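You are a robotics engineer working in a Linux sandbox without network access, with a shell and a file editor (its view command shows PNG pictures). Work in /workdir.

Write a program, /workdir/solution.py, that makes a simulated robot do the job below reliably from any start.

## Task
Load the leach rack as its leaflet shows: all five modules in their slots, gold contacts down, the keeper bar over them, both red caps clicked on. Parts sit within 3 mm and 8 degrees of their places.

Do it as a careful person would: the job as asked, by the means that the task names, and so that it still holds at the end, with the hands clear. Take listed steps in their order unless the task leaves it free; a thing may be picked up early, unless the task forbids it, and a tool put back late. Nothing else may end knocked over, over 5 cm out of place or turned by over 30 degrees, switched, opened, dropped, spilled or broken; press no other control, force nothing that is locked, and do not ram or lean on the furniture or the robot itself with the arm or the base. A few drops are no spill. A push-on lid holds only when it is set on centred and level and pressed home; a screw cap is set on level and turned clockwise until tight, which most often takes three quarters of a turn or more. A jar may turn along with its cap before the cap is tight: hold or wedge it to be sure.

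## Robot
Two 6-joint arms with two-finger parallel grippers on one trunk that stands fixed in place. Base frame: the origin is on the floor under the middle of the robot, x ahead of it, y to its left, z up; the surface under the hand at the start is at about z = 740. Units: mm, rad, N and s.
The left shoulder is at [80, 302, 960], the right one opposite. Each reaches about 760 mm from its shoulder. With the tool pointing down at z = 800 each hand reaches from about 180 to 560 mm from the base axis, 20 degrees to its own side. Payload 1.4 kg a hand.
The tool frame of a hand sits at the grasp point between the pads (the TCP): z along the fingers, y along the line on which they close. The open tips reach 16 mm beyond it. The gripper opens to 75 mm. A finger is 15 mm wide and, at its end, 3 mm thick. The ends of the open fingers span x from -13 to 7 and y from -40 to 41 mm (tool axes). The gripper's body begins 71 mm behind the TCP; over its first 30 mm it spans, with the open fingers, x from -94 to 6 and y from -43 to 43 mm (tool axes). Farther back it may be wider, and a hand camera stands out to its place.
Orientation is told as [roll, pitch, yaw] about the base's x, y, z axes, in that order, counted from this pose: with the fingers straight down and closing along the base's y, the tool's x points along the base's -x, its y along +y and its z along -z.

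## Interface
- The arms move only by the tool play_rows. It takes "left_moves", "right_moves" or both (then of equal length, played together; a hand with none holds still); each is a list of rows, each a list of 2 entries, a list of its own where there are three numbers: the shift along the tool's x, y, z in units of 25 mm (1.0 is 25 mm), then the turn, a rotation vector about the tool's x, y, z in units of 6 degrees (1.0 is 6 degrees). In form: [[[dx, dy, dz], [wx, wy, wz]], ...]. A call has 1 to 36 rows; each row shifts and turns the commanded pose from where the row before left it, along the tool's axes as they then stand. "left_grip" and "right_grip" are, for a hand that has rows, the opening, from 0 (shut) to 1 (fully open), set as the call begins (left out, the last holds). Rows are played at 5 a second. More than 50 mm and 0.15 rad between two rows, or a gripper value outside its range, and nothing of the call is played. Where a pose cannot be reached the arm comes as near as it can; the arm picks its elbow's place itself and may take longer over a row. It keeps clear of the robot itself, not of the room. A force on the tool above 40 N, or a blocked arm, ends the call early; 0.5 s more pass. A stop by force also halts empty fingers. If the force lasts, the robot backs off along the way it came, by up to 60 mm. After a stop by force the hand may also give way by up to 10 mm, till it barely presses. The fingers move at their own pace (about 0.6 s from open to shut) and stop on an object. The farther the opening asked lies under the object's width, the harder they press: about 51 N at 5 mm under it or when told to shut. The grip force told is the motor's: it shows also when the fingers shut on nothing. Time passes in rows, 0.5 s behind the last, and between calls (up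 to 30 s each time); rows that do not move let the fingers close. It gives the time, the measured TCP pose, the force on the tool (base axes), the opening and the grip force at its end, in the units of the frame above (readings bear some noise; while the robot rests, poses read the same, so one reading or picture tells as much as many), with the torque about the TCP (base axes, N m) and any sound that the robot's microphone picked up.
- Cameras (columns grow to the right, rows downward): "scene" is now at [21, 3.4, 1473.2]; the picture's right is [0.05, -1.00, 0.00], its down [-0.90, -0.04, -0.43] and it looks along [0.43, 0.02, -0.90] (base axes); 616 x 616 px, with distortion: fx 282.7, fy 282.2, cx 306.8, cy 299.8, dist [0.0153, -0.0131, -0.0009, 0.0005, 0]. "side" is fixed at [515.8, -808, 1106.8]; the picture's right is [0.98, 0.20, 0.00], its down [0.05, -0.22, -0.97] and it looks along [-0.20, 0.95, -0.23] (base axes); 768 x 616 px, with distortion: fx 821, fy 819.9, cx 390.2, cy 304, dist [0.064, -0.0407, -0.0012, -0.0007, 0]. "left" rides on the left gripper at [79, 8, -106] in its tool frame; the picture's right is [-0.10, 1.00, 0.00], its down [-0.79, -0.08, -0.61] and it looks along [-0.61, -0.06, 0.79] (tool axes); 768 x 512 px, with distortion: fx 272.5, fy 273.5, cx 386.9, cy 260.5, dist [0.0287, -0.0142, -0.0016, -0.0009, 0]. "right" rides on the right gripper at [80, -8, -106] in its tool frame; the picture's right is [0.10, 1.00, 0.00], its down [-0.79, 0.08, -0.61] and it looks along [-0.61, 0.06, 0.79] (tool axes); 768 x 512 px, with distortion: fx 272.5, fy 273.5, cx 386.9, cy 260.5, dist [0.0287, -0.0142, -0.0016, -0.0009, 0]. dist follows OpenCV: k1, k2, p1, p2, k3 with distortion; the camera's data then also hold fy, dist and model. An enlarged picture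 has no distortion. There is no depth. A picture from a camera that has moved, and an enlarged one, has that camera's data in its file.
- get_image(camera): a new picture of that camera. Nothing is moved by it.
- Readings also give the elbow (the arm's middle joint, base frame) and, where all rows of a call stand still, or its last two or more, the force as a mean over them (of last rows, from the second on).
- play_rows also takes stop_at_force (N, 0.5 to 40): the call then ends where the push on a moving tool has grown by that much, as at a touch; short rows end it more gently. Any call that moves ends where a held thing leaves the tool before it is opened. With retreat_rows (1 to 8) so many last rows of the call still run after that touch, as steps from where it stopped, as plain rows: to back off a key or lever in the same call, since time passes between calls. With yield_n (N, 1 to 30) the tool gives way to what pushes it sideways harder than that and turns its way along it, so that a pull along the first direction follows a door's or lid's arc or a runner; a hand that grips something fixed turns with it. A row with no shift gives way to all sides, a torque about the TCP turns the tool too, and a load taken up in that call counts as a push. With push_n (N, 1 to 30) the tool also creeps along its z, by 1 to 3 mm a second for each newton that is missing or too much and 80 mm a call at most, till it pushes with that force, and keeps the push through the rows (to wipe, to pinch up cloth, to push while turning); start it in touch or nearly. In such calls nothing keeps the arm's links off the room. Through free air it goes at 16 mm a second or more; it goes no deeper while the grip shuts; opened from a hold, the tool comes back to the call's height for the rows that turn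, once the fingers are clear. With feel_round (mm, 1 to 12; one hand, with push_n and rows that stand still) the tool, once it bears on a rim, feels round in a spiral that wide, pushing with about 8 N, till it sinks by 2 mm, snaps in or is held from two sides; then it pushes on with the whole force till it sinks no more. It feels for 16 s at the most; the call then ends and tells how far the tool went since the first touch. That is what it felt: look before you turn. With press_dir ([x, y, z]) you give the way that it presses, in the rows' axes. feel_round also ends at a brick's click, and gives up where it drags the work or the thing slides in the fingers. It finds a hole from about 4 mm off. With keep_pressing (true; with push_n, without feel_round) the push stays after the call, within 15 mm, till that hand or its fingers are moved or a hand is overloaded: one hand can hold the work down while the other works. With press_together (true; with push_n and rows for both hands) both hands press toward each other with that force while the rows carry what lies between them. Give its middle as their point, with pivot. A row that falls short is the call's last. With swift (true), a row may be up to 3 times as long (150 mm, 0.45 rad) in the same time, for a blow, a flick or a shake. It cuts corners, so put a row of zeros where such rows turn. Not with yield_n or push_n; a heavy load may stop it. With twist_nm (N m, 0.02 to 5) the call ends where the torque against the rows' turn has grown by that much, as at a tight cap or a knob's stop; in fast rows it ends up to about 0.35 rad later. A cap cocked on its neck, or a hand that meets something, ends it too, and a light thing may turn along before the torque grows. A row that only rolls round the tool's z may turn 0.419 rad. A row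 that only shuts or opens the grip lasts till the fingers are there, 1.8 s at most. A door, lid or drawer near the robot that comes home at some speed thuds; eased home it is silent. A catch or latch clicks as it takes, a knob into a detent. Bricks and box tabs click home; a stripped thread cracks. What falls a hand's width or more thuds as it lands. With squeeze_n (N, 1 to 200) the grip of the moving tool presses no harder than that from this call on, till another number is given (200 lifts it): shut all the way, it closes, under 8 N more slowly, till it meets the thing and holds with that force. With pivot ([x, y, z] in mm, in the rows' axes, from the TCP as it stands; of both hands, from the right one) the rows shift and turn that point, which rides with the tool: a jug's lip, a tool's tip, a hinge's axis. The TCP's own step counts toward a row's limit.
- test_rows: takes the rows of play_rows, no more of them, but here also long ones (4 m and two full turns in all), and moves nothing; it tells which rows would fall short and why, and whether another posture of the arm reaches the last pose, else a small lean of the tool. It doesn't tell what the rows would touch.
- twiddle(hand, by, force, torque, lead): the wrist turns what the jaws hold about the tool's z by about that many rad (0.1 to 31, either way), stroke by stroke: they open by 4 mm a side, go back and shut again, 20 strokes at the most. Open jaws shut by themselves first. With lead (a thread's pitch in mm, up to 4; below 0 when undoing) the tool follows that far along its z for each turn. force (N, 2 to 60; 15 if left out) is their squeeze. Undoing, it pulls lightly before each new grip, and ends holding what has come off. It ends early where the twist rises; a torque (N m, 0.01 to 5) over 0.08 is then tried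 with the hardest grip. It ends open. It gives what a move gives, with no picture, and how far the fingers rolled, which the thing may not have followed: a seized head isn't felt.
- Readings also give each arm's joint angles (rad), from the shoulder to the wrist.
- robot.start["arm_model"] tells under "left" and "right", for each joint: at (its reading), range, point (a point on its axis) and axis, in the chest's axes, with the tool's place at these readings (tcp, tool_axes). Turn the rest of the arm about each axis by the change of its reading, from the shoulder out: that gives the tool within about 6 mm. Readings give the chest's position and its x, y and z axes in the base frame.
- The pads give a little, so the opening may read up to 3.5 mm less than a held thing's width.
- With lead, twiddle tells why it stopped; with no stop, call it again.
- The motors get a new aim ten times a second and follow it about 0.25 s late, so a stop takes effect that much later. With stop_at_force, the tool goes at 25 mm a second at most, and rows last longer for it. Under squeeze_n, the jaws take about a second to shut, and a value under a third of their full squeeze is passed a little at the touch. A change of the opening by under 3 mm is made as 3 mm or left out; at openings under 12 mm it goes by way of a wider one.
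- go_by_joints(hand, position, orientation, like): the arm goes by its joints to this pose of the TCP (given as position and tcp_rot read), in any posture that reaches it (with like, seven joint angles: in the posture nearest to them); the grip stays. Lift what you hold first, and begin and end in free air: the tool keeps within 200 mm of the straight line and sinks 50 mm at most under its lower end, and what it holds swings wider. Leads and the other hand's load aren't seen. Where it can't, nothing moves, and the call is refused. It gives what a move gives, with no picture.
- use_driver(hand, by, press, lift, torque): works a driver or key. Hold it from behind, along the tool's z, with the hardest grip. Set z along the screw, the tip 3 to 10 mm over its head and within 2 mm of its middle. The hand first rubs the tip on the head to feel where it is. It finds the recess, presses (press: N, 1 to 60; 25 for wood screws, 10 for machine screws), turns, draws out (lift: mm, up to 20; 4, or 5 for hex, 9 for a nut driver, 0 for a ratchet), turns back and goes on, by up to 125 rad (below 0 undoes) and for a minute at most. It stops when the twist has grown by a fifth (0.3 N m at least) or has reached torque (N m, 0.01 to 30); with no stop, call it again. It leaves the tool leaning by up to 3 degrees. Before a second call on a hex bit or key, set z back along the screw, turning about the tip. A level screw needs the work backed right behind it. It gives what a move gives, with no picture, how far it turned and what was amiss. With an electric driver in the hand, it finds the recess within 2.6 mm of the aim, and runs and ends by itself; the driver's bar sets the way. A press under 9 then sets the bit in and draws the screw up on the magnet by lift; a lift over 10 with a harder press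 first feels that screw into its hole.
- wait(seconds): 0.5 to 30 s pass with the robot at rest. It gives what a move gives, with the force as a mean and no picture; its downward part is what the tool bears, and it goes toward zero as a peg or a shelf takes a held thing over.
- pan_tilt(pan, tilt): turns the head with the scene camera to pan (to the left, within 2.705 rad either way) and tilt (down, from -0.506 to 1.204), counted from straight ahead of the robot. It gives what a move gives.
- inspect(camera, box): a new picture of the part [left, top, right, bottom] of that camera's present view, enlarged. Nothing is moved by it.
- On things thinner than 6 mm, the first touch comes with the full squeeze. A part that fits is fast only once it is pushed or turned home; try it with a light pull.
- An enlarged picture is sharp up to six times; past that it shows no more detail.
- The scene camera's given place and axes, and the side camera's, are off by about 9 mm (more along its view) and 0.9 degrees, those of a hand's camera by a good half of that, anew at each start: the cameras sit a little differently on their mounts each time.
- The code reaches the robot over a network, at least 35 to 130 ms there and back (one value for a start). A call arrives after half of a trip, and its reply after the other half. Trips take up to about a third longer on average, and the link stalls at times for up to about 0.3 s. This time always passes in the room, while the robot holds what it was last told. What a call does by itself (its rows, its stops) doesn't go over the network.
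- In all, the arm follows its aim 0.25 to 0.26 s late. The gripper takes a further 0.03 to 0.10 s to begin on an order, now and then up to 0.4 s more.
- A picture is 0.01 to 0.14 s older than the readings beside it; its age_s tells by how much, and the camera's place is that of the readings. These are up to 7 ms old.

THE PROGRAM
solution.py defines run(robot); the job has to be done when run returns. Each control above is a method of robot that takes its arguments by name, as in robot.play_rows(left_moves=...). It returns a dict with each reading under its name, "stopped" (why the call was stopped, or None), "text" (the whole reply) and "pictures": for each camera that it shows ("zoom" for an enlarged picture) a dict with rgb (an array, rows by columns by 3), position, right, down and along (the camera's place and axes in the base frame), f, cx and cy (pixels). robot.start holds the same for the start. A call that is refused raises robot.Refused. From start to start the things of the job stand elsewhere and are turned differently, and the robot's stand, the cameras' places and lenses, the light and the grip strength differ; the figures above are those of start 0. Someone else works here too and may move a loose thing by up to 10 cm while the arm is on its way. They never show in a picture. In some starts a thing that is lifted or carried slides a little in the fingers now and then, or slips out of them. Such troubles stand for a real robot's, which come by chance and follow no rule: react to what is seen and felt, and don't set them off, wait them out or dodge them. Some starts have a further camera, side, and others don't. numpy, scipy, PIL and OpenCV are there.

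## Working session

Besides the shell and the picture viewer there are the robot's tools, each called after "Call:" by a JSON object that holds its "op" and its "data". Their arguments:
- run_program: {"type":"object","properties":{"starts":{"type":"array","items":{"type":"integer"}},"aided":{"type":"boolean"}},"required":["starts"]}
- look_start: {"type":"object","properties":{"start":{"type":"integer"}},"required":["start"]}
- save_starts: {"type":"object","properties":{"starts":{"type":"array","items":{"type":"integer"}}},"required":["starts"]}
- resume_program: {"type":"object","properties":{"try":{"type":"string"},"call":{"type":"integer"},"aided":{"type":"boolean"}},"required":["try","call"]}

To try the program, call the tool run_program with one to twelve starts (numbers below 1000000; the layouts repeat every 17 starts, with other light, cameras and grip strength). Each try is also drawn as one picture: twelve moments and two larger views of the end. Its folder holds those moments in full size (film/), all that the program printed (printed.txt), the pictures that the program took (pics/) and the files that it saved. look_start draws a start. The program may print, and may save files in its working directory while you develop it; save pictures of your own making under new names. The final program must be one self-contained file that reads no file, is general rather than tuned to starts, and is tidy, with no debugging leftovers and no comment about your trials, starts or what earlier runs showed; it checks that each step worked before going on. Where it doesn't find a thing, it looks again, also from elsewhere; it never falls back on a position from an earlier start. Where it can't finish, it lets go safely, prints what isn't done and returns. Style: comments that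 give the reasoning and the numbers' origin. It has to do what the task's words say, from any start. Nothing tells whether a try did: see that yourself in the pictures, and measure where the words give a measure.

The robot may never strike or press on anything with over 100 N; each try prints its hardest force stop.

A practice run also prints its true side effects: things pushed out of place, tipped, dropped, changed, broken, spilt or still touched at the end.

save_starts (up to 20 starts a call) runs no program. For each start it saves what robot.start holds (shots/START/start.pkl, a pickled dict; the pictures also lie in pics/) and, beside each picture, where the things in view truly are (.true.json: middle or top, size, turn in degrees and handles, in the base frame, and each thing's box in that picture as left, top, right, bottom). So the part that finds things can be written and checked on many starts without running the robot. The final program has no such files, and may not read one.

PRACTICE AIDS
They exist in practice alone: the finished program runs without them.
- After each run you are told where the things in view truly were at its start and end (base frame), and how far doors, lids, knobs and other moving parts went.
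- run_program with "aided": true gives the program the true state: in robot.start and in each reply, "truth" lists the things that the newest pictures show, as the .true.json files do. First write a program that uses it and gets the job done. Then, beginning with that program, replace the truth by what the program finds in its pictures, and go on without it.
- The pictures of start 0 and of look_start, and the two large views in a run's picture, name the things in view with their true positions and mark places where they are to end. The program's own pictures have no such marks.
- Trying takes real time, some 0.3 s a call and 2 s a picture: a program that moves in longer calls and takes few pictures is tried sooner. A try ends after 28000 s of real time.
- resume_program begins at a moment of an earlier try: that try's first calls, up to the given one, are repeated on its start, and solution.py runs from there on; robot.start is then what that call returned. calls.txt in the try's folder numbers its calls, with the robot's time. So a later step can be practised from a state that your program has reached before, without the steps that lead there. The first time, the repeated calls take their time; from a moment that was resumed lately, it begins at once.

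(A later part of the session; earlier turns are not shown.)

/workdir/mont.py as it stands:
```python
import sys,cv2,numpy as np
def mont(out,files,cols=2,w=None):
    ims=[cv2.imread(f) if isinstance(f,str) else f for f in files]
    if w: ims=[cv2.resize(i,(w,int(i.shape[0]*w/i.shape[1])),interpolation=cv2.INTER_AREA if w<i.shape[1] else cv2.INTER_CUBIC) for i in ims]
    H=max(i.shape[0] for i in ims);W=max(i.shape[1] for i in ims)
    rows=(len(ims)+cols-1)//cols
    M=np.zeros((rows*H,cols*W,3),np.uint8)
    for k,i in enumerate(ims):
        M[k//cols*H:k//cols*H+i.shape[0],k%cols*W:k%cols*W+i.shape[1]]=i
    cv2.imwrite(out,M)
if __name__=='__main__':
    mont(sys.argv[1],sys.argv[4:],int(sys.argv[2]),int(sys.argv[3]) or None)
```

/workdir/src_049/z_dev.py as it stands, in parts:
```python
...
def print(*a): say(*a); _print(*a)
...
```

```bash
cd /workdir && sed -n 1230,1662p final.py
```

```text
        """How hard a tool pose is on reach, joint limits and elbow room; infinite where it won't do."""
        q, error = arm.chain.solve(shifted(goal, Z * 45), arm.chain.zero)
        margin = np.minimum(q - arm.chain.low, arm.chain.high - q)
        if error > 0.1 or margin.min() < 0.12:
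            return np.inf
        hand = gripper(opening)
        room = min([clearance(hand, goal, STAND, np.eye(4)) - 12]
                   + [clearance(hand, goal, shape, pose) for shape, pose in things
                      if apart(pose, goal) < 130 + shape.size[:2].max() / 2])
        if room < 1:
            return np.inf
        # A finger in the margins may well find room there, but hardly the whole hand with its camera.
        outside = 0 if self.board is None else sum(
            margin.distance(apply(inverse(self.board) @ goal, solid.wire)) < 0
            for solid, margin in itertools.product(hand.solids, MARGINS.solids))
        # A grip like one that has failed is tried again only when others have, too.
        failures = sum(np.all(np.abs(gap(goal, other)) < spread(15, 6)) for other in self.failed)
        return ((0.5 / margin[2]) ** 2 + (0.15 / np.delete(margin, 2).min()) ** 2 + (3 / room) ** 2
                + 3 * outside + 2 * failures)

    def grips(self, shape):
        """All ways to grip the thing, as (cost, arm, grasp, opening)."""
        sides = (0, 90, 180, 270) if shape is CAP_ON_SIDE else (0, 180) if shape in FALLEN else (0,)
        for (rank, (tip, offset, opening)), lean, side, arm in itertools.product(
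                enumerate(HANDLING[shape].grips), LEANS, sides, [arm for arm in self.arms if arm not in self.busy]):
            grasp = level([0, 0, 0], side * DEG) @ grasp_of(tip, lean * DEG, offset)
            yield ((lean + 12) / 22) ** 2 + 0.3 * rank, arm, grasp, opening

    def plan(self, shape, pose, seats, rack):
        """The easiest way to take the part from its pose to one of the seats, given in the frame of that rack."""
        at_start = [*self.surroundings(without=pose), *self.ground, *self.busy.values()]
        at_seat = [*self.surroundings(rack, without=pose), *self.ground]
        best = NO_PLAN
        for cost, arm, grasp, opening in self.grips(shape):
            if cost > best.cost:
                continue
            taking, start = min(((self.strain(arm, way @ grasp, opening, at_start), way)
                                 for way in turned(shape, pose)), key=lambda pair: pair[0])
            if cost + taking < best.cost:
                putting, end = min(((self.strain(arm, rack @ way @ grasp, HANDLING[shape].free, at_seat), way)
                                    for seat in seats for way in turned(shape, seat)), key=lambda pair: pair[0])
                best = cheapest([best, Plan(cost + taking + putting, arm, start, end, grasp, opening)])
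        return best

    def choose(self, shape, seat, rack):
        """The easiest plan for any of the loose parts that belong in this seat."""
        return cheapest(self.plan(shape, pose, [seat], rack) for kind, pose in self.loose if kind is shape)

    # ------------------------------------------------------------ taking and seating a part

    def take(self, shape, plan):
        """Grip the part and give its pose in the tool frame; None for one that lies otherwise than thought."""
        arm, pose, views = plan.arm, plan.pose, []
        self.loose = [pair for pair in self.loose if apart(pair[1], pose) > 1]
        others = [thing for thing in [*self.surroundings(), *self.busy.values()]
                  if thing[0] is not RACK or shape is not RACK]
        self.failed.append(pose @ plan.grasp)
        doubt = {BAR: spread([4, 6, 4], 5), CAP_ON_SIDE: spread([4, 6, 1.5], [0.5, 0.5, 15])}.get(
            shape, spread([4, 6, 4], 4) if shape in FALLEN or self.busy else spread([4, 6, 1.5], [1, 0.3, 4]))
        for rise in (60, 0, 0, 0, 0, 0):
            arm.approach(shifted(pose @ plan.grasp, Z * rise), 30 if rise else 38,
                         self.travel_height if rise else None, plan.opening)
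            views[1:] = [arm.picture(np.vstack([square(corner, 15) for corner in apply(pose, shape.corners)]))]
            alone = settle(shape, pose, views[-1], others, 12 if rise else 5, doubt)
            # The first look and the latest lie apart, so together they tell the distance.
            fit = Fit(shape, plan.pose, doubt, views, others, alone.pose)
            # How it lies is judged from up here; lower down, the hand's shadow is on it.
            if rise and (shape.name == CAP.name or shape in FALLEN):
                kind, place, share = (fallen_attitude(shape, fit.pose, views[0], others) if shape in FALLEN
                                      else cap_attitude(fit.pose, views[0], others))
                turn = 0 if kind.round else np.linalg.norm(gap(pose, place)[3:])
                if share > 0.6 and (kind is not shape or turn > 25 * DEG):
                    self.failed.pop()
                    self.loose.append((kind, place))
                    return None
            pose = fit.pose
            off = gap(pose @ frame(plan.grasp[:3, 3]), arm.pose @ frame(rotation=plan.grasp[:3, :3].T))
            if max(alone.share[0], fit.share[-1]) < (0.3 if rise else 0.2):
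                self.vacant.append((shape, plan.pose))
                raise Trouble(f"the {shape.name} is not where it was")
            if not rise and np.all(np.abs(off[:3]) < [2.5, 2, 1.5]):
                break
        if shape in FALLEN:     # it is 3 mm thick, so the fingertips have to bear on what it lies on
            arm.slide(-Z * HANDLING[shape].sink, step=3)
        arm.grip(0)
        # A module that leans steeply may swing upright between the pads.
        if not holds(arm, shape) and not holds(arm, FALLEN.get(shape, shape)):
            arm.grip(plan.opening)
            raise Trouble(f"the fingers missed the {shape.name}")
        self.failed.pop()
        return inverse(arm.pose) @ pose

    def release(self, arm, shape):
        """Take the push off, open the fingers and draw them straight up."""
        arm.wanted = arm.motors
        arm.play([arm.wanted - arm.lags()] * 2)
        arm.grip(HANDLING[shape].free)
        arm.slide(Z * 40)

    def set_down(self, arm, shape, goal):
        """Let go of the held part with the tool at the goal; if it lands on something, try again first."""
        for _ in range(3):
            with contextlib.suppress(Trouble):
                arm.approach(shifted(goal, Z * 15), height=self.travel_height)
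                arm.slide(-Z * 15, step=5)
            if apart(arm.pose, goal) < 8:
                break
        self.release(arm, shape)

    def measure(self, arm, shape, held):
        """The rack's pose in this arm's reckoning, the part's in the tool frame, and whether both cameras saw it."""
        if not holds(arm, shape):
            raise Trouble(f"the {shape.name} has slipped out of the fingers")
        part = arm.pose @ between_pads(held)
        near = arm.picture(np.vstack([apply(self.rack, RACK.corners), apply(part, shape.corners)]))
        far = self.head.picture(square(self.rack[:3, 3] + Z * 30, 105))
        far.hiding = near.hiding
        hidden = self.surroundings()[1:] + [(shape, part)]
        by_hand = settle(RACK, self.rack, near, hidden, 6, spread([4, 4, 1.5], [0.5, 0.5, 2]))
        by_head = settle(RACK, self.rack, far, hidden, 6, STANDING)
        # The arm may hide the plate from the scene camera, and the modules may hide it from a low hand.
        if by_hand.share[0] < 0.5 and by_head.share[0] < 0.7:
            raise Trouble("the rack is not where it was")
        self.rack = by_head.pose if by_head.share[0] >= 0.7 else self.rack
        rack = by_hand.pose if by_hand.share[0] >= 0.5 else self.rack
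        far.pose = rack @ inverse(self.rack) @ far.pose
        hidden = self.surroundings(rack)
        # The pads fix the part sideways; in their plane it may have slid or turned. The hand camera
        # sees a module edge on, so there the scene camera leads the search. It tells the distance of a
        # cap poorly, so that is sought only up and down, the way its weight and the pin push it.
        doubt = spread([0.8, 0.3, 2] if shape is CAP else [3, 0.3, 2], [0.4, 2, 0.4])
        fit = Fit(shape, part, doubt, [near, far], hidden)
        for step, enough in ((1, 1.8), (2.5, 1.0)):
            if sum(fit.share) < enough:
                spans = {} if shape is CAP else {"x": (10 * step, step), "pitch": (8 * step * DEG, 2 * step * DEG)}
                steps = grid(z=(8 * step, step), **spans)
                start = search(shape, part, far if shape in HOLDERS else near, hidden, steps, step)
                slid = Fit(shape, start, doubt, [near, far], hidden)
                if sum(slid.share) > sum(fit.share) + 0.15:
                    fit = slid
        return rack, inverse(arm.pose) @ fit.pose, min(fit.share) > 0.5

    def lower(self, shape, plan, held):
        """Bring the held part over its seat, by sight, and let it down into it.

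        The arm comes to rest a good millimetre off, anew each time, and a seat takes about as much.
        """
        arm, sink, rack, snaps = plan.arm, HANDLING[shape].sink, self.rack, self.sounds["snap"]
        known = held        # what one camera alone tells is not built upon, lest its errors add up
        aim = np.zeros(2)
        for attempt in range(30):
            rise = sink + (4 if attempt else 20)
            hover = plan.seat @ frame([*aim, rise])
            arm.approach(rack @ hover @ inverse(held), height=None if attempt else self.travel_height)
            rack, held, sure = self.measure(arm, shape, known)
            known = held if sure else known
            off = ends_off(shape, rack @ hover, arm.pose @ held)
            if not attempt or np.any(np.abs(off) > np.array([1, 0.9, 3]) + min(0.06 * attempt, 0.7)):
                continue
            arm.slide(-Z * (rise + 2), step=7)
            if self.sounds["snap"] > snaps:
                return
            rack, held, _ = self.measure(arm, shape, known)
            off = ends_off(shape, rack @ plan.seat, arm.pose @ held)
            # A part that has missed stays up by its whole sink, at one end at least, or goes down beside.
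            if np.all(np.abs(off) < [5, 2.5, max(6, sink - 6)]):
                if shape is not CAP and off[:, 2].max() > 3:
                    arm.press(12)       # it rubs on one side, and the soft arm pushes with only 5 N
                if shape is not CAP or self.click(arm, snaps):
                    return
            # It slides off on the side to which it erred, so the next aim goes a little to the other.
            miss = off[:, :2].mean(0)
            aim = np.clip(aim - 0.6 * miss / max(np.linalg.norm(miss), 1), -2, 2)
        raise Trouble(f"the {shape.name} does not go into its place")

    def click(self, arm, snaps):
        """Press the held cap down by steps till it snaps, and tell if it did; more could pry it off again."""
        for force in (7, 10, 13, 16, 20):
            if self.sounds["snap"] > snaps:
                break
            arm.press(force)
        return self.sounds["snap"] > snaps

    def seat(self, shape, plan, held):
        """Lower the held part into its seat; after a failure, stand back, look at the rack anew and try again."""
        for tries_left in (2, 1, 0):
            try:
                return self.lower(shape, plan, held)
            except Trouble as trouble:
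                if not tries_left or not holds(plan.arm, shape):
                    raise
                print(f"Trying again: {trouble}.")
                self.take_stock()

    def load(self, shape, plan):
        """Take a loose part to its seat, or else put it back."""
        held = self.take(shape, plan)
        if held is not None:
            self.deliver(shape, plan, held, plan.arm.pose)

    def deliver(self, shape, plan, held, origin):
        """Seat the held part, or else let it go with the tool at the origin."""
        arm = plan.arm
        try:
            if shape is CAP and apart(self.rack @ plan.seat, plan.pose) < 4:
                self.click(arm, self.sounds["snap"])      # it sits on its post already
            else:
                self.seat(shape, plan, held)
        except Trouble:
            if holds(arm, shape):
                self.failed.append(origin)
                self.set_down(arm, shape, origin)
            raise
        self.release(arm, shape)

    def plan_handover(self, shape, pose, seat):
        """The easiest way to hold a fallen module out for the other hand to seat; this plan's seat is a tool pose."""
        # Midway between the arms and 15 degrees short of upright, neither wrist comes to its limit.
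        stands = [level([410, 0, self.travel_height + 10], yaw * DEG) @ frame(rotation=rot(-X * 15 * DEG))
                  for yaw in range(0, 360, 20)]
        things, best = [*self.surroundings(without=pose), *self.ground], NO_PLAN
        picks = [Plan(cost + self.strain(arm, pose @ grasp, opening, things), arm, pose, None, grasp, opening)
                 for cost, arm, grasp, opening in self.grips(shape)]
        for pick in sorted(picks, key=lambda pick: pick.cost)[:24]:
            for stand in stands:
                goal = stand @ inverse(UPRIGHT) @ pick.grasp
                cost = pick.cost + self.strain(pick.arm, goal, pick.opening, things)
                if cost + 2 < best.cost:    # the other hand's part costs 1 at the least; a gain under 1 is not sought
                    self.busy = {pick.arm: (gripper(HANDLING[shape].free), goal)}
                    cost += self.plan(FALLEN[shape], stand, [seat], self.rack).cost
                    best, self.busy = cheapest([best, pick._replace(cost=cost, seat=goal)]), {}
        return best

    def hand_over(self, shape, plan, seat):
        """Pinch a fallen module by its edges and turn it up; the other hand takes it by its faces and seats it."""
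        giver, module = plan.arm, FALLEN[shape]
        held = self.take(shape, plan)
        if held is None:
            return
        origin = giver.pose
        try:
            giver.approach(plan.seat, height=self.travel_height + 25)
            if not holds(giver, shape):
                raise Trouble(f"the {shape.name} has slipped out of the fingers")
            self.busy = {giver: (gripper(HANDLING[shape].free), giver.pose)}
            second = self.plan(module, giver.pose @ between_pads(held) @ UPRIGHT, [seat], self.rack)
            if second.arm is None:
                raise Trouble(f"the other hand does not reach the {shape.name}")
            held = self.take(module, second)
        except Trouble:
            self.park(next(arm for arm in self.arms if arm is not giver))
            if holds(giver, shape):
                self.failed.append(origin)
                self.set_down(giver, shape, origin)
            raise
        finally:
            self.busy = {}
        giver.grip(HANDLING[shape].free)
        giver.slide(-giver.pose[:3, 2] * 50)
        self.park(giver)
        back = [way @ inverse(held) for way in turned(module, level(plan.pose[:3, 3], yaw_of(plan.pose)))]
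        self.deliver(module, second, held, min(back, key=lambda goal: self.strain(second.arm, goal, 13, [])))

    def free_spots(self, shape, pose, more=()):
        """Poses on the board with 25 mm of room for the part, in the rack's frame, the handiest first."""
        things = [*self.surroundings(without=pose), *more]
        spots = [self.board @ level([x, y, 0], yaw * DEG) for x in (-90, -30, 30) for y in range(-240, 241, 30)
                 for yaw in range(0, 360 // shape.ways, 90)]
        spots = [spot for spot in spots if all(clearance(shape, spot, *thing) > 25 for thing in things)]
        spots.sort(key=lambda spot: np.linalg.norm(spot[:2, 3] - [360, np.sign(pose[1, 3]) * 150]))
        return [inverse(self.rack) @ spot for spot in spots]

    def relocate(self, shape, plan):
        """Set a loose part down in another place; the next survey tells how it came to lie."""
        if plan.arm is None:
            raise Trouble(f"a {shape.name} lies out of reach")
        held = self.take(shape, plan)
        if held is not None:
            self.set_down(plan.arm, shape, self.rack @ plan.seat @ inverse(held))
            self.loose = []

    def recover(self, shape, pose, seat):
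        """Seat a fallen module; if it lies aslant or hemmed in, pinch it from straight above and lay it in the open."""
        plan = self.plan_handover(shape, pose, seat) if pose[2, 2] > np.cos(8 * DEG) else NO_PLAN
        if plan.arm:
            return self.hand_over(shape, plan, seat)
        # It may swing upright between the pads, contacts up or down. Let go at a slant, it falls flat either way.
        slant = frame(Z * 12, rot(-X * np.sign(pose[2, 1]) * 25 * DEG))
        spots = [spot @ slant for spot in self.free_spots(shape, pose)[:8]]
        plan = self.plan(shape, footing(shape, pose), spots, self.rack)
        if plan.arm:
            tilt = inverse(pose) @ plan.pose
            plan = plan._replace(pose=pose, grasp=tilt @ plan.grasp, seat=plan.seat @ inverse(tilt))
        self.relocate(shape, plan)

    def move_cap(self):
        """Turn a fallen cap a quarter toward standing; if it can't be turned or seated from there, bring it nearer."""
        shape, pose = next(pair for pair in self.loose if pair[0].name == CAP.name)
        spots = self.free_spots(CAP, pose)
        yaws = [0] if shape.round else range(0, 360, 30)
        seats = [spot @ level([0, 0, 0], yaw * DEG) for spot in spots[:2] for yaw in yaws]
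        # The leans allow 70 degrees. It then stands on its rim, and falls the rest when let go.
        tipped = [spot @ level(Z * 9.5, yaw * DEG) @ frame(rotation=rot(-Y * 70 * DEG)) @ frame(-CAP_MIDDLE)
                  for spot in spots[:3] for yaw in range(0, 360, 45)]

        def with_next_step(plan):
            goals = [SEATS[len(self.seated)][1]] if shape is CAP else tipped
            later = self.plan(shape, self.rack @ plan.seat, goals, self.rack)
            return plan._replace(cost=plan.cost + min(later.cost, 99))

        plan = NO_PLAN if shape is CAP else self.plan(shape, pose, tipped, self.rack)
        if plan.arm is None:
            plans = (self.plan(shape, pose, [seat], self.rack) for seat in seats)
            plan = cheapest(with_next_step(plan) for plan in plans if plan.arm)
        self.relocate(shape, plan)

    def place_rack(self, seats, choices):
        """Draw the rack nearer, or slide it back, as little from its place as these seats allow.

        If the bar or a cap lies in the rack's way, that is put aside instead, and the answer is False.
        """
        def moved(drawn):
            return shifted(self.rack, X * (self.drawn - drawn))

        costs = {}
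        for drawn in choices:
            path = [moved(way) for way in np.linspace(self.drawn, drawn, 4) if abs(way - self.drawn) > 6]
            blocking = [(shape, pose) for shape, pose in self.loose + self.holders
                        if any(clearance(RACK, rack, shape, pose) < 3 for rack in path)]
            if blocking:
                shape, pose = blocking[0]
                # Up to a cost of 6, that of a 50 degree lean, the work can do without the draw.
                if min(costs.values(), default=np.inf) < 6 or shape.name not in (BAR.name, CAP.name):
                    break
                spots = self.free_spots(shape, pose, [(RACK, moved(choices[-1]))])
                self.relocate(shape, self.plan(shape, pose, spots[:8], self.rack))
                return False
            costs[drawn] = max(min(self.choose(shape, seat, moved(drawn)).cost, 99) for shape, seat in seats)
            if costs[drawn] < 3.4:      # about the cost of a 40 degree lean with the elbow still well bent
                break
        drawn = min(costs, key=costs.get, default=self.drawn)
        if abs(drawn - self.drawn) > 6:
            self.slide_rack(X * (self.drawn - drawn))
        return True

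    def slide_rack(self, shift):
        """Take the rack by its post and slide it over the board."""
        things = self.surroundings()
        plan = cheapest(Plan(cost + self.strain(arm, self.rack @ grasp, opening, things)
                             + self.strain(arm, shifted(self.rack @ grasp, shift), opening, []),
                             arm, self.rack, np.eye(4), grasp, opening)
                        for cost, arm, grasp, opening in self.grips(RACK))
        if plan.cost == np.inf:
            raise Trouble("the rack's post is out of reach")
        arm = plan.arm
        self.take(RACK, plan)
        start = arm.pose[:3, 3]
        try:
            # The soft joints give by 10 to 30 mm before the rack follows, so the rest is asked for again.
            for _ in range(4):
                rest = (start + shift - arm.pose[:3, 3]) * [1, 1, 0]
                if np.linalg.norm(rest) < 3:
                    break
                arm.slide(rest, step=6)
        finally:
            shift = (arm.pose[:3, 3] - start) * [1, 1, 0]
            self.rack, self.drawn = shifted(self.rack, shift), self.drawn - shift[0]
            self.release(arm, RACK)
        self.take_stock()

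    # ------------------------------------------------------------ the whole

    def next_step(self):
        """Do what the first empty seat needs."""
        done = len(self.seated)
        shape, seat = SEATS[done]
        if not self.knows([shape]):
            self.survey([kind for kind, _ in SEATS[done:]])
        if not self.knows([shape]):
            self.vacant = []        # perhaps it was the close look that erred
            raise Trouble(f"no {shape.name} is to be seen")
        if done == 0 and not self.place_rack([SEATS[0], SEATS[len(LONG_SLOTS)]], (0, 35, 60, 75)):
            return
        # Bar and caps are within reach at 35 mm, which leaves the rack inside the 5 cm allowed.
        if done == MODULES and self.drawn > 41 and not self.place_rack([SEATS[MODULES]], (35,)):
            return
        plan = self.choose(shape, seat, self.rack)
        for kind, pose in self.loose:
            # A fallen module waits till its standing neighbours are gone, unless it lies on the rack.
            if FALLEN.get(kind) is shape and (plan.arm is None or self.floor(pose[:3, 3]) > self.board[2, 3]):
                return self.recover(kind, pose, seat)
        if plan.arm:
            self.load(shape, plan)
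        elif shape is CAP:
            self.move_cap()
        else:
            raise Trouble(f"no {shape.name} is within reach")

    def work(self):
        for tries_left, y in zip((3, 2, 1, 0), (0, 0, 300, -300)):
            try:
                self.calibrate(np.array([470, y, PLATE_Z]))
                break
            except Trouble as trouble:
                if not tries_left:
                    raise
                print(f"Trying again: {trouble}.")
        setbacks = 0
        for _ in range(4 * len(SEATS)):
            try:
                self.take_stock()
                if len(self.seated) == len(SEATS):
                    return
                self.next_step()
            except Trouble as trouble:
                setbacks, self.loose = setbacks + 1, []
                if setbacks > 8:
                    raise
                print(f"Trying again: {trouble}.")
        raise Trouble("the steps do not get on")


def run(robot):
    job = Job(robot)
    try:
        job.work()
        print("The rack is loaded: five modules, the keeper bar and both caps.")
    except (Trouble, robot.Refused) as trouble:
        missing = collections.Counter(shape.name for shape, _ in SEATS[len(job.seated):])
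        print(f"Not finished: {trouble}. Not in place:", ", ".join(f"{n} x {name}" for name, n in missing.items()))
        for arm in job.arms:
            with contextlib.suppress(Trouble, robot.Refused):
                job.park(arm)
```

```bash
cd /workdir && cat pm.py; for r in 050_start1070 050_start1079 049_start1061; do echo == $r; head -3 runs/$r/calls.txt | cut -c1-200; ls runs/$r/pics | wc -l; done; grep -n "_grip" runs/050_start1070/calls.txt | head -3 | cut -c1-300; ls runs/050_start1070/pics | grep png | tr '\n' ' '
```

```text
# python pm.py RUN_START cols width n n n ...
import sys,glob,cv2
from mont import mont
d='runs/'+sys.argv[1].replace('_','_start');ims=[]
for n in sys.argv[4:]:
    im=cv2.imread(glob.glob(d+'/pics/%03d_*.png'%int(n))[0]);im=cv2.resize(im,(384,256 if im.shape[1]>im.shape[0] else 384),interpolation=cv2.INTER_AREA)
    if im.shape[0]>256: im=cv2.copyMakeBorder(cv2.resize(im,(256,256),interpolation=cv2.INTER_AREA),0,0,0,128,0)
    cv2.putText(im,n,(4,24),0,.8,(0,255,255),2);ims.append(im)
mont('v/a.png',ims,int(sys.argv[2]),int(sys.argv[3]))
== 050_start1070
1 2.4 s play_rows
2 6.2 s play_rows
3 7.3 s pan_tilt
250
== 050_start1079
1 2.4 s play_rows
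2 4.1 s play_rows
3 5.3 s pan_tilt
222
== 049_start1061
1 3.0 s play_rows
2 6.2 s play_rows
3 7.4 s pan_tilt
220
000_left.png 000_right.png 000_scene.png 000_side.png 005_scene.png 006_zoom.png 007_zoom.png 010_left.png 012_left.png 015_left.png 017_left.png 020_left.png 022_left.png 028_right.png 030_right.png 033_right.png 036_right.png 039_right.png 042_right.png 045_zoom.png 046_zoom.png 047_zoom.png 048_zoom.png 049_zoom.png 050_zoom.png 053_zoom.png 055_zoom.png 057_zoom.png 062_zoom.png 063_zoom.png 065_zoom.png 066_zoom.png 069_zoom.png 070_zoom.png 072_zoom.png 073_zoom.png 080_zoom.png 082_zoom.png 084_zoom.png 087_zoom.png 092_zoom.png 093_zoom.png 095_zoom.png 096_zoom.png 098_zoom.png 099_zoom.png 106_zoom.png 108_zoom.png 110_zoom.png 114_zoom.png 115_zoom.png 117_zoom.png 118_zoom.png 120_zoom.png 121_zoom.png 127_zoom.png 129_zoom.png 131_zoom.png 136_zoom.png 137_zoom.png 139_zoom.png 140_zoom.png 142_zoom.png 143_zoom.png 145_zoom.png 146_zoom.png 152_zoom.png 155_zoom.png 157_zoom.png 160_zoom.png 161_zoom.png 164_zoom.png 165_zoom.png 167_zoom.png 168_zoom.png 174_zoom.png 176_zoom.png 178_zoom.png 180_zoom.png 182_zoom.png 187_zoom.png 188_zoom.png 189_zoom.png 190_zoom.png 192_zoom.png 194_zoom.png 197_zoom.png 200_zoom.png 201_zoom.png 203_zoom.png 204_zoom.png 206_zoom.png 207_zoom.png 209_zoom.png 211_zoom.png 216_zoom.png 219_zoom.png 221_zoom.png 224_zoom.png 225_zoom.png 227_zoom.png 228_zoom.png 230_zoom.png 231_zoom.png 234_zoom.png 235_zoom.png 237_zoom.png 238_zoom.png 240_zoom.png 241_zoom.png 247_zoom.png 250_zoom.png 252_zoom.png 254_zoom.png 257_zoom.png 258_zoom.png 260_zoom.png 261_zoom.png 263_zoom.png 264_zoom.png 267_zoom.png 268_zoom.png 270_zoom.png 271_zoom.png 277_zoom.png 
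```

```bash
cd /workdir && ls runs/050_start1079/pics | grep png | tr '\n' ' ' | sed 's/_zoom.png//g'; echo; ls runs/049_start1061/pics | grep png | tr '\n' ' '| sed 's/_zoom.png//g'; echo; python pm.py 050_1070 5 1500 174 176 178 180 182 187 188 189 190 192 194 197 200 201 203 && cp v/a.png v/b1070.png
```

```text
000_left.png 000_right.png 000_scene.png 000_side.png 005_scene.png 006 007 010_left.png 012_left.png 015_left.png 017_left.png 020_left.png 023_left.png 028_right.png 031_right.png 034_right.png 036_right.png 039_right.png 042 043 044 045 046 047 048 049 052 054 058 059 061 062 064 066 072 074 077 081 082 084 085 087 088 095 097 099 103 104 106 107 109 110 116 119 121 125 126 128 129 131 132 138 140 142 146 147 149 150 152 153 159 161 163 168 169 170 171 172 173 176 179 181 184 185 188 189 191 192 194 195 201 203 205 209 210 212 213 215 216 218 219 226 228 230 234 235 237 238 240 241 248 
000_left.png 000_right.png 000_scene.png 000_side.png 005_scene.png 006 007 008 011_left.png 013_left.png 016_left.png 018_left.png 021_left.png 025_right.png 028_right.png 030_right.png 033_right.png 036_right.png 039_right.png 042 043 044 045 046 047 050 052 056 057 059 060 062 063 070 073 075 077 085 086 087 088 091 093 097 098 100 101 103 104 110 113 115 119 120 122 123 125 126 132 134 136 140 141 143 144 146 147 153 155 157 161 162 164 165 167 168 174 176 178 180 184 185 187 188 190 191 193 194 200 202 204 206 210 211 213 214 216 217 224 226 228 231 233 236 237 239 240 242 243 251 
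```

View /workdir/v/b1070.png

```text
read_image /workdir/v/b1070.png failed: ret.returncode=1, ret.stderr=b'convert: the picture is 7500x3000 pixels; each side may be at most 4096\n'
```

```bash
cd /workdir && python pm.py 050_1070 5 300 174 176 178 180 182 187 188 189 190 192 194 197 200 201 203 && cp v/a.png v/b1070.png; python pm.py 050_1079 5 300 159 161 163 168 169 170 171 172 173 176 179 181 184 185 188 && cp v/a.png v/b1079.png;  python pm.py 049_1061 5 300 70 73 75 77 85 86 87 88 91 93 97 98 100 101 103 && cp v/a.png v/b1061.png
```

```text
(no output)
```

View /workdir/v/b1070.png

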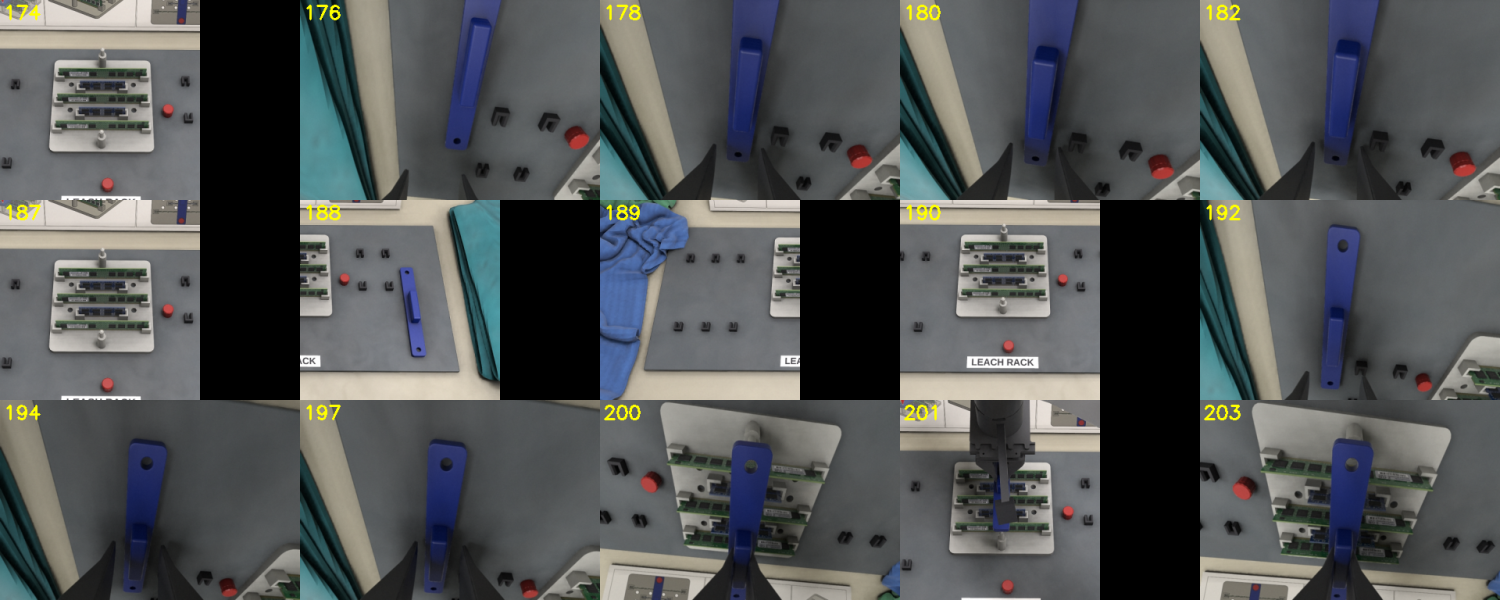

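View /workdir/v/b1079.png

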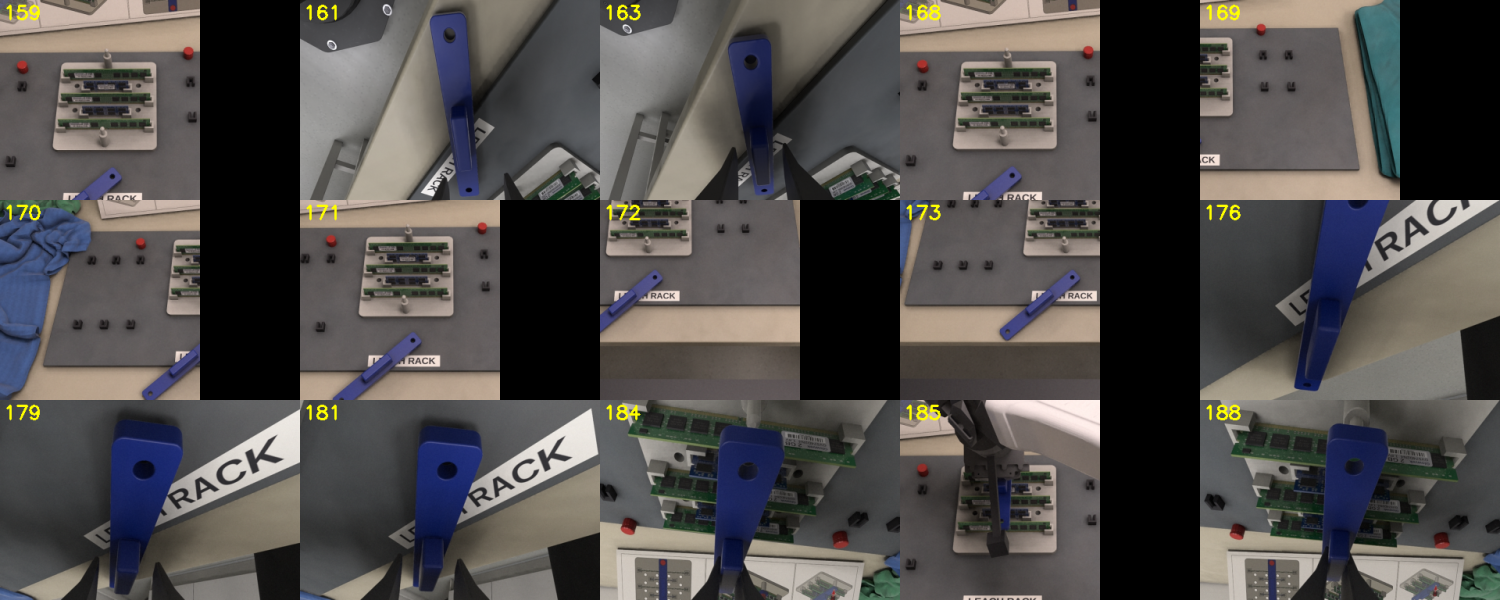

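View /workdir/v/b1061.png

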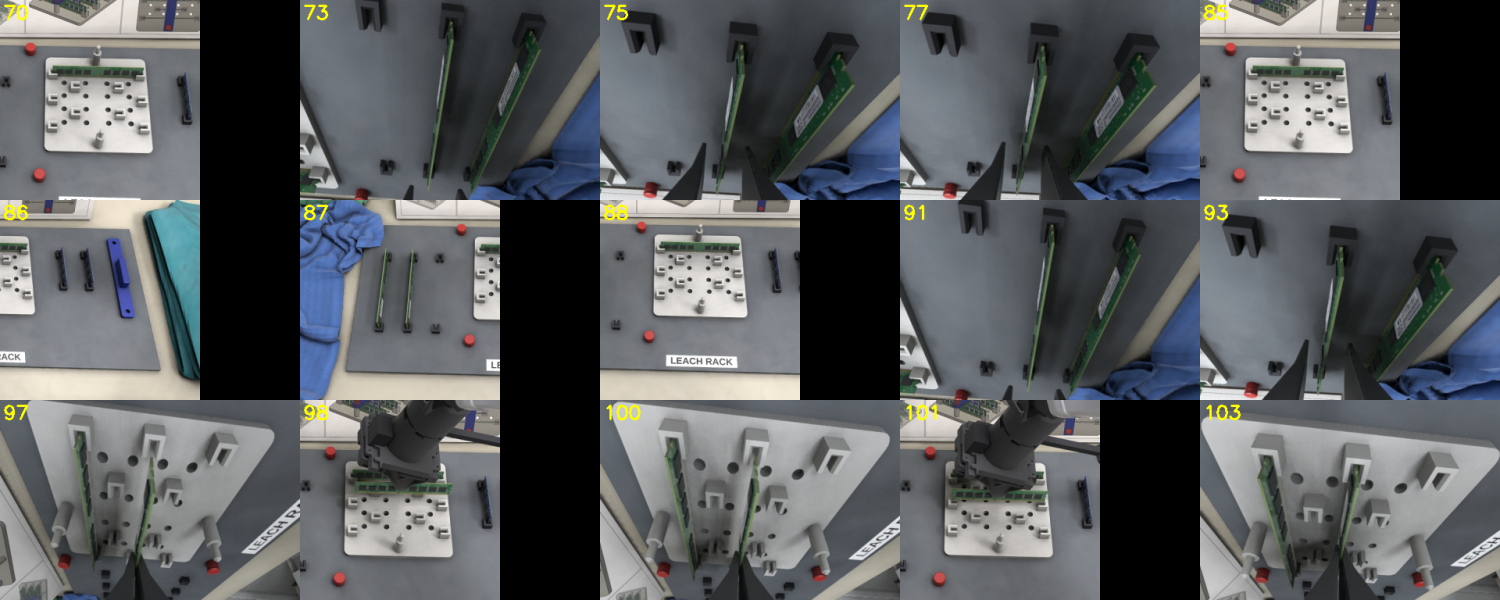

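```bash
cd /workdir && wc -l runs/050_start1079/calls.txt && sed -n 157,170p runs/050_start1079/calls.txt && cat > solution.py <<'EOF'
def run(robot):
    print(robot.start["text"][:900])
    print(robot.start.get("truth"))
    robot.get_image(camera="left")
    robot.get_image(camera="right")
EOF
```

```text
215 runs/050_start1079/calls.txt
157 280.1 s inspect
158 283.0 s play_rows
159 283.1 s inspect
160 283.2 s inspect
161 286.2 s play_rows
162 286.3 s inspect
163 286.5 s inspect
164 288.3 s play_rows
165 288.4 s inspect
166 288.6 s inspect
167 289.9 s play_rows
168 291.0 s play_rows
169 292.8 s play_rows
170 298.9 s play_rows
```

```bash
cd /workdir && sed -n 128,156p runs/050_start1079/calls.txt | tr '\n' ';'
```

```text
128 227.6 s inspect;129 228.9 s play_rows;130 229.9 s play_rows;131 231.7 s play_rows;132 239.2 s play_rows;133 239.3 s inspect;134 244.8 s play_rows;135 244.9 s inspect;136 247.3 s play_rows;137 247.4 s inspect;138 248.6 s play_rows;139 249.6 s play_rows;140 254.7 s play_rows;141 254.8 s inspect;142 255.1 s inspect;143 255.4 s inspect;144 255.7 s inspect;145 256.1 s inspect;146 256.3 s inspect;147 264.9 s play_rows;148 265.9 s play_rows;149 266.0 s inspect;150 268.2 s play_rows;151 268.3 s inspect;152 271.3 s play_rows;153 271.4 s inspect;154 272.6 s play_rows;155 279.8 s play_rows;156 280.0 s inspect;
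```

Call:
{"op": "resume_program", "data": {"try": "050_start1079", "call": 138}}

```text
start 1079: the program ran to its end; ended at 249 s after 2 calls; force stops 0; side effects: lr keeper is still touched; picture: runs/051_start1079/film.png
truly, at the start (base frame, mm): scrap module middle [440.0, 205.0, 764.0], turned 0.0 degrees; laptop scrap module middle [480.0, -60.0, 763.0], turned 0.0 degrees; scrap module middle [440.0, 250.0, 764.0], turned 0.0 degrees; laptop scrap module middle [480.0, -105.0, 763.0], turned 0.0 degrees; scrap module middle [440.0, 295.0, 764.0], turned 0.0 degrees; keeper bar middle [303.0, 108.0, 762.0], turned -139.0 degrees; post cap middle [539.0, 208.0, 757.0], turned 136.0 degrees; post cap middle [565.0, -58.0, 756.0], turned 44.0 degrees; folded scrub top middle [459.0, -374.0, 769.0], turned -89.0 degrees; folded scrub top middle [476.0, -369.0, 749.0], turned -91.0 degrees; rack kit board middle [440.0, 70.0, 749.0], turned -90.0 degrees; leach rack middle [470.0, 70.0, 776.0], turned -90.0 degrees; blue scrub top middle [470.0, 535.0, 758.0], its own corners (two of the hem, then the upper outer ends) [[387.0, 731.0, 742.0], [254.0, 380.0, 741.0], [563.0, 314.0, 741.0], [531.0, 813.0, 747.0]], the middle of its top edge [585.0, 535.0, 752.0], 38% lying open
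truly, at the end (base frame, mm): scrap module middle [514.0, 70.0, 771.0], turned -90.0 degrees; laptop scrap module middle [492.0, 70.0, 771.0], turned -90.0 degrees; scrap module middle [470.0, 70.0, 771.0], turned -90.0 degrees; laptop scrap module middle [448.0, 69.0, 771.0], turned 90.0 degrees; scrap module middle [426.0, 70.0, 771.0], turned -90.0 degrees; keeper bar middle [302.0, 108.0, 763.0], turned -138.0 degrees; post cap middle [539.0, 208.0, 757.0], turned 136.0 degrees; post cap middle [565.0, -58.0, 756.0], turned 44.0 degrees; rack kit board middle [440.0, 70.0, 749.0], turned -90.0 degrees; leach rack middle [470.0, 70.0, 776.0], turned -90.0 degrees; folded scrub top middle [459.0, -374.0, 769.0], turned -89.0 degrees; folded scrub top middle [476.0, -369.0, 749.0], turned -91.0 degrees; leach rack leaflet middle [729.0, 101.0, 873.0], turned -83.0 degrees
time_s: 248.6
left_position: [297.6, 108.3, 772.2]
left_tcp_rot: [0.143, -0.321, -0.892]
left_contact_force: [-1.3, 0.0, 1.9]
left_mean force: [-1.1, -0.63, 1.6]
left_wrist_torque: [0.03, -0.04, 0.03]
left_grip_width: 20.7
left_finger_force: 53.9
left_joint angles: [0.752, 0.342, 0.0, 2.363, 0.099, 1.669, -0.133]
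left_elbow: [139.2, 225.9, 1209.1]
right_position: [280.7, -435.4, 964.2]
right_tcp_rot: [0.087, 0.024, -0.373]
right_contact_force: [3.2, -2.2, 1.3]
right_mean force: [3.7, -1.62, 1.32]
right_wrist_torque: [0.05, -0.01, 0.03]
right_grip_width: 13.2
right_finger_force: 0.1
right_joint angles: [-0.569, 0.154, 0.0, 1.73, 1.3, 1.489, -0.197]
right_elbow: [111.1, -332.2, 1221.0]
left joints allow a turn about the tool's z of: [1.92, -0.524]
chest position: [-0.0, 0.1, 960.1]
chest axes: [[1.0, 0.0, 0.0], [0.0, 1.0, 0.0], [0.0, 0.0, 1.0]]
head pan, tilt: [0.002, 1.002]
None
```

```bash
cd /workdir && cp final_049.py solution.py && md5sum solution.py runs/050_start1079/solution.py && python -c "
for s in [3001,3002,3003,3004,3005,3006,3007,3008,3009,3010,3012,3017]: print(s, s%17, end='; ')"
```

```text
5440db1b51278db22b64b951e9910532  solution.py
5440db1b51278db22b64b951e9910532  runs/050_start1079/solution.py
3001 9; 3002 10; 3003 11; 3004 12; 3005 13; 3006 14; 3007 15; 3008 16; 3009 0; 3010 1; 3012 3; 3017 8; 
```

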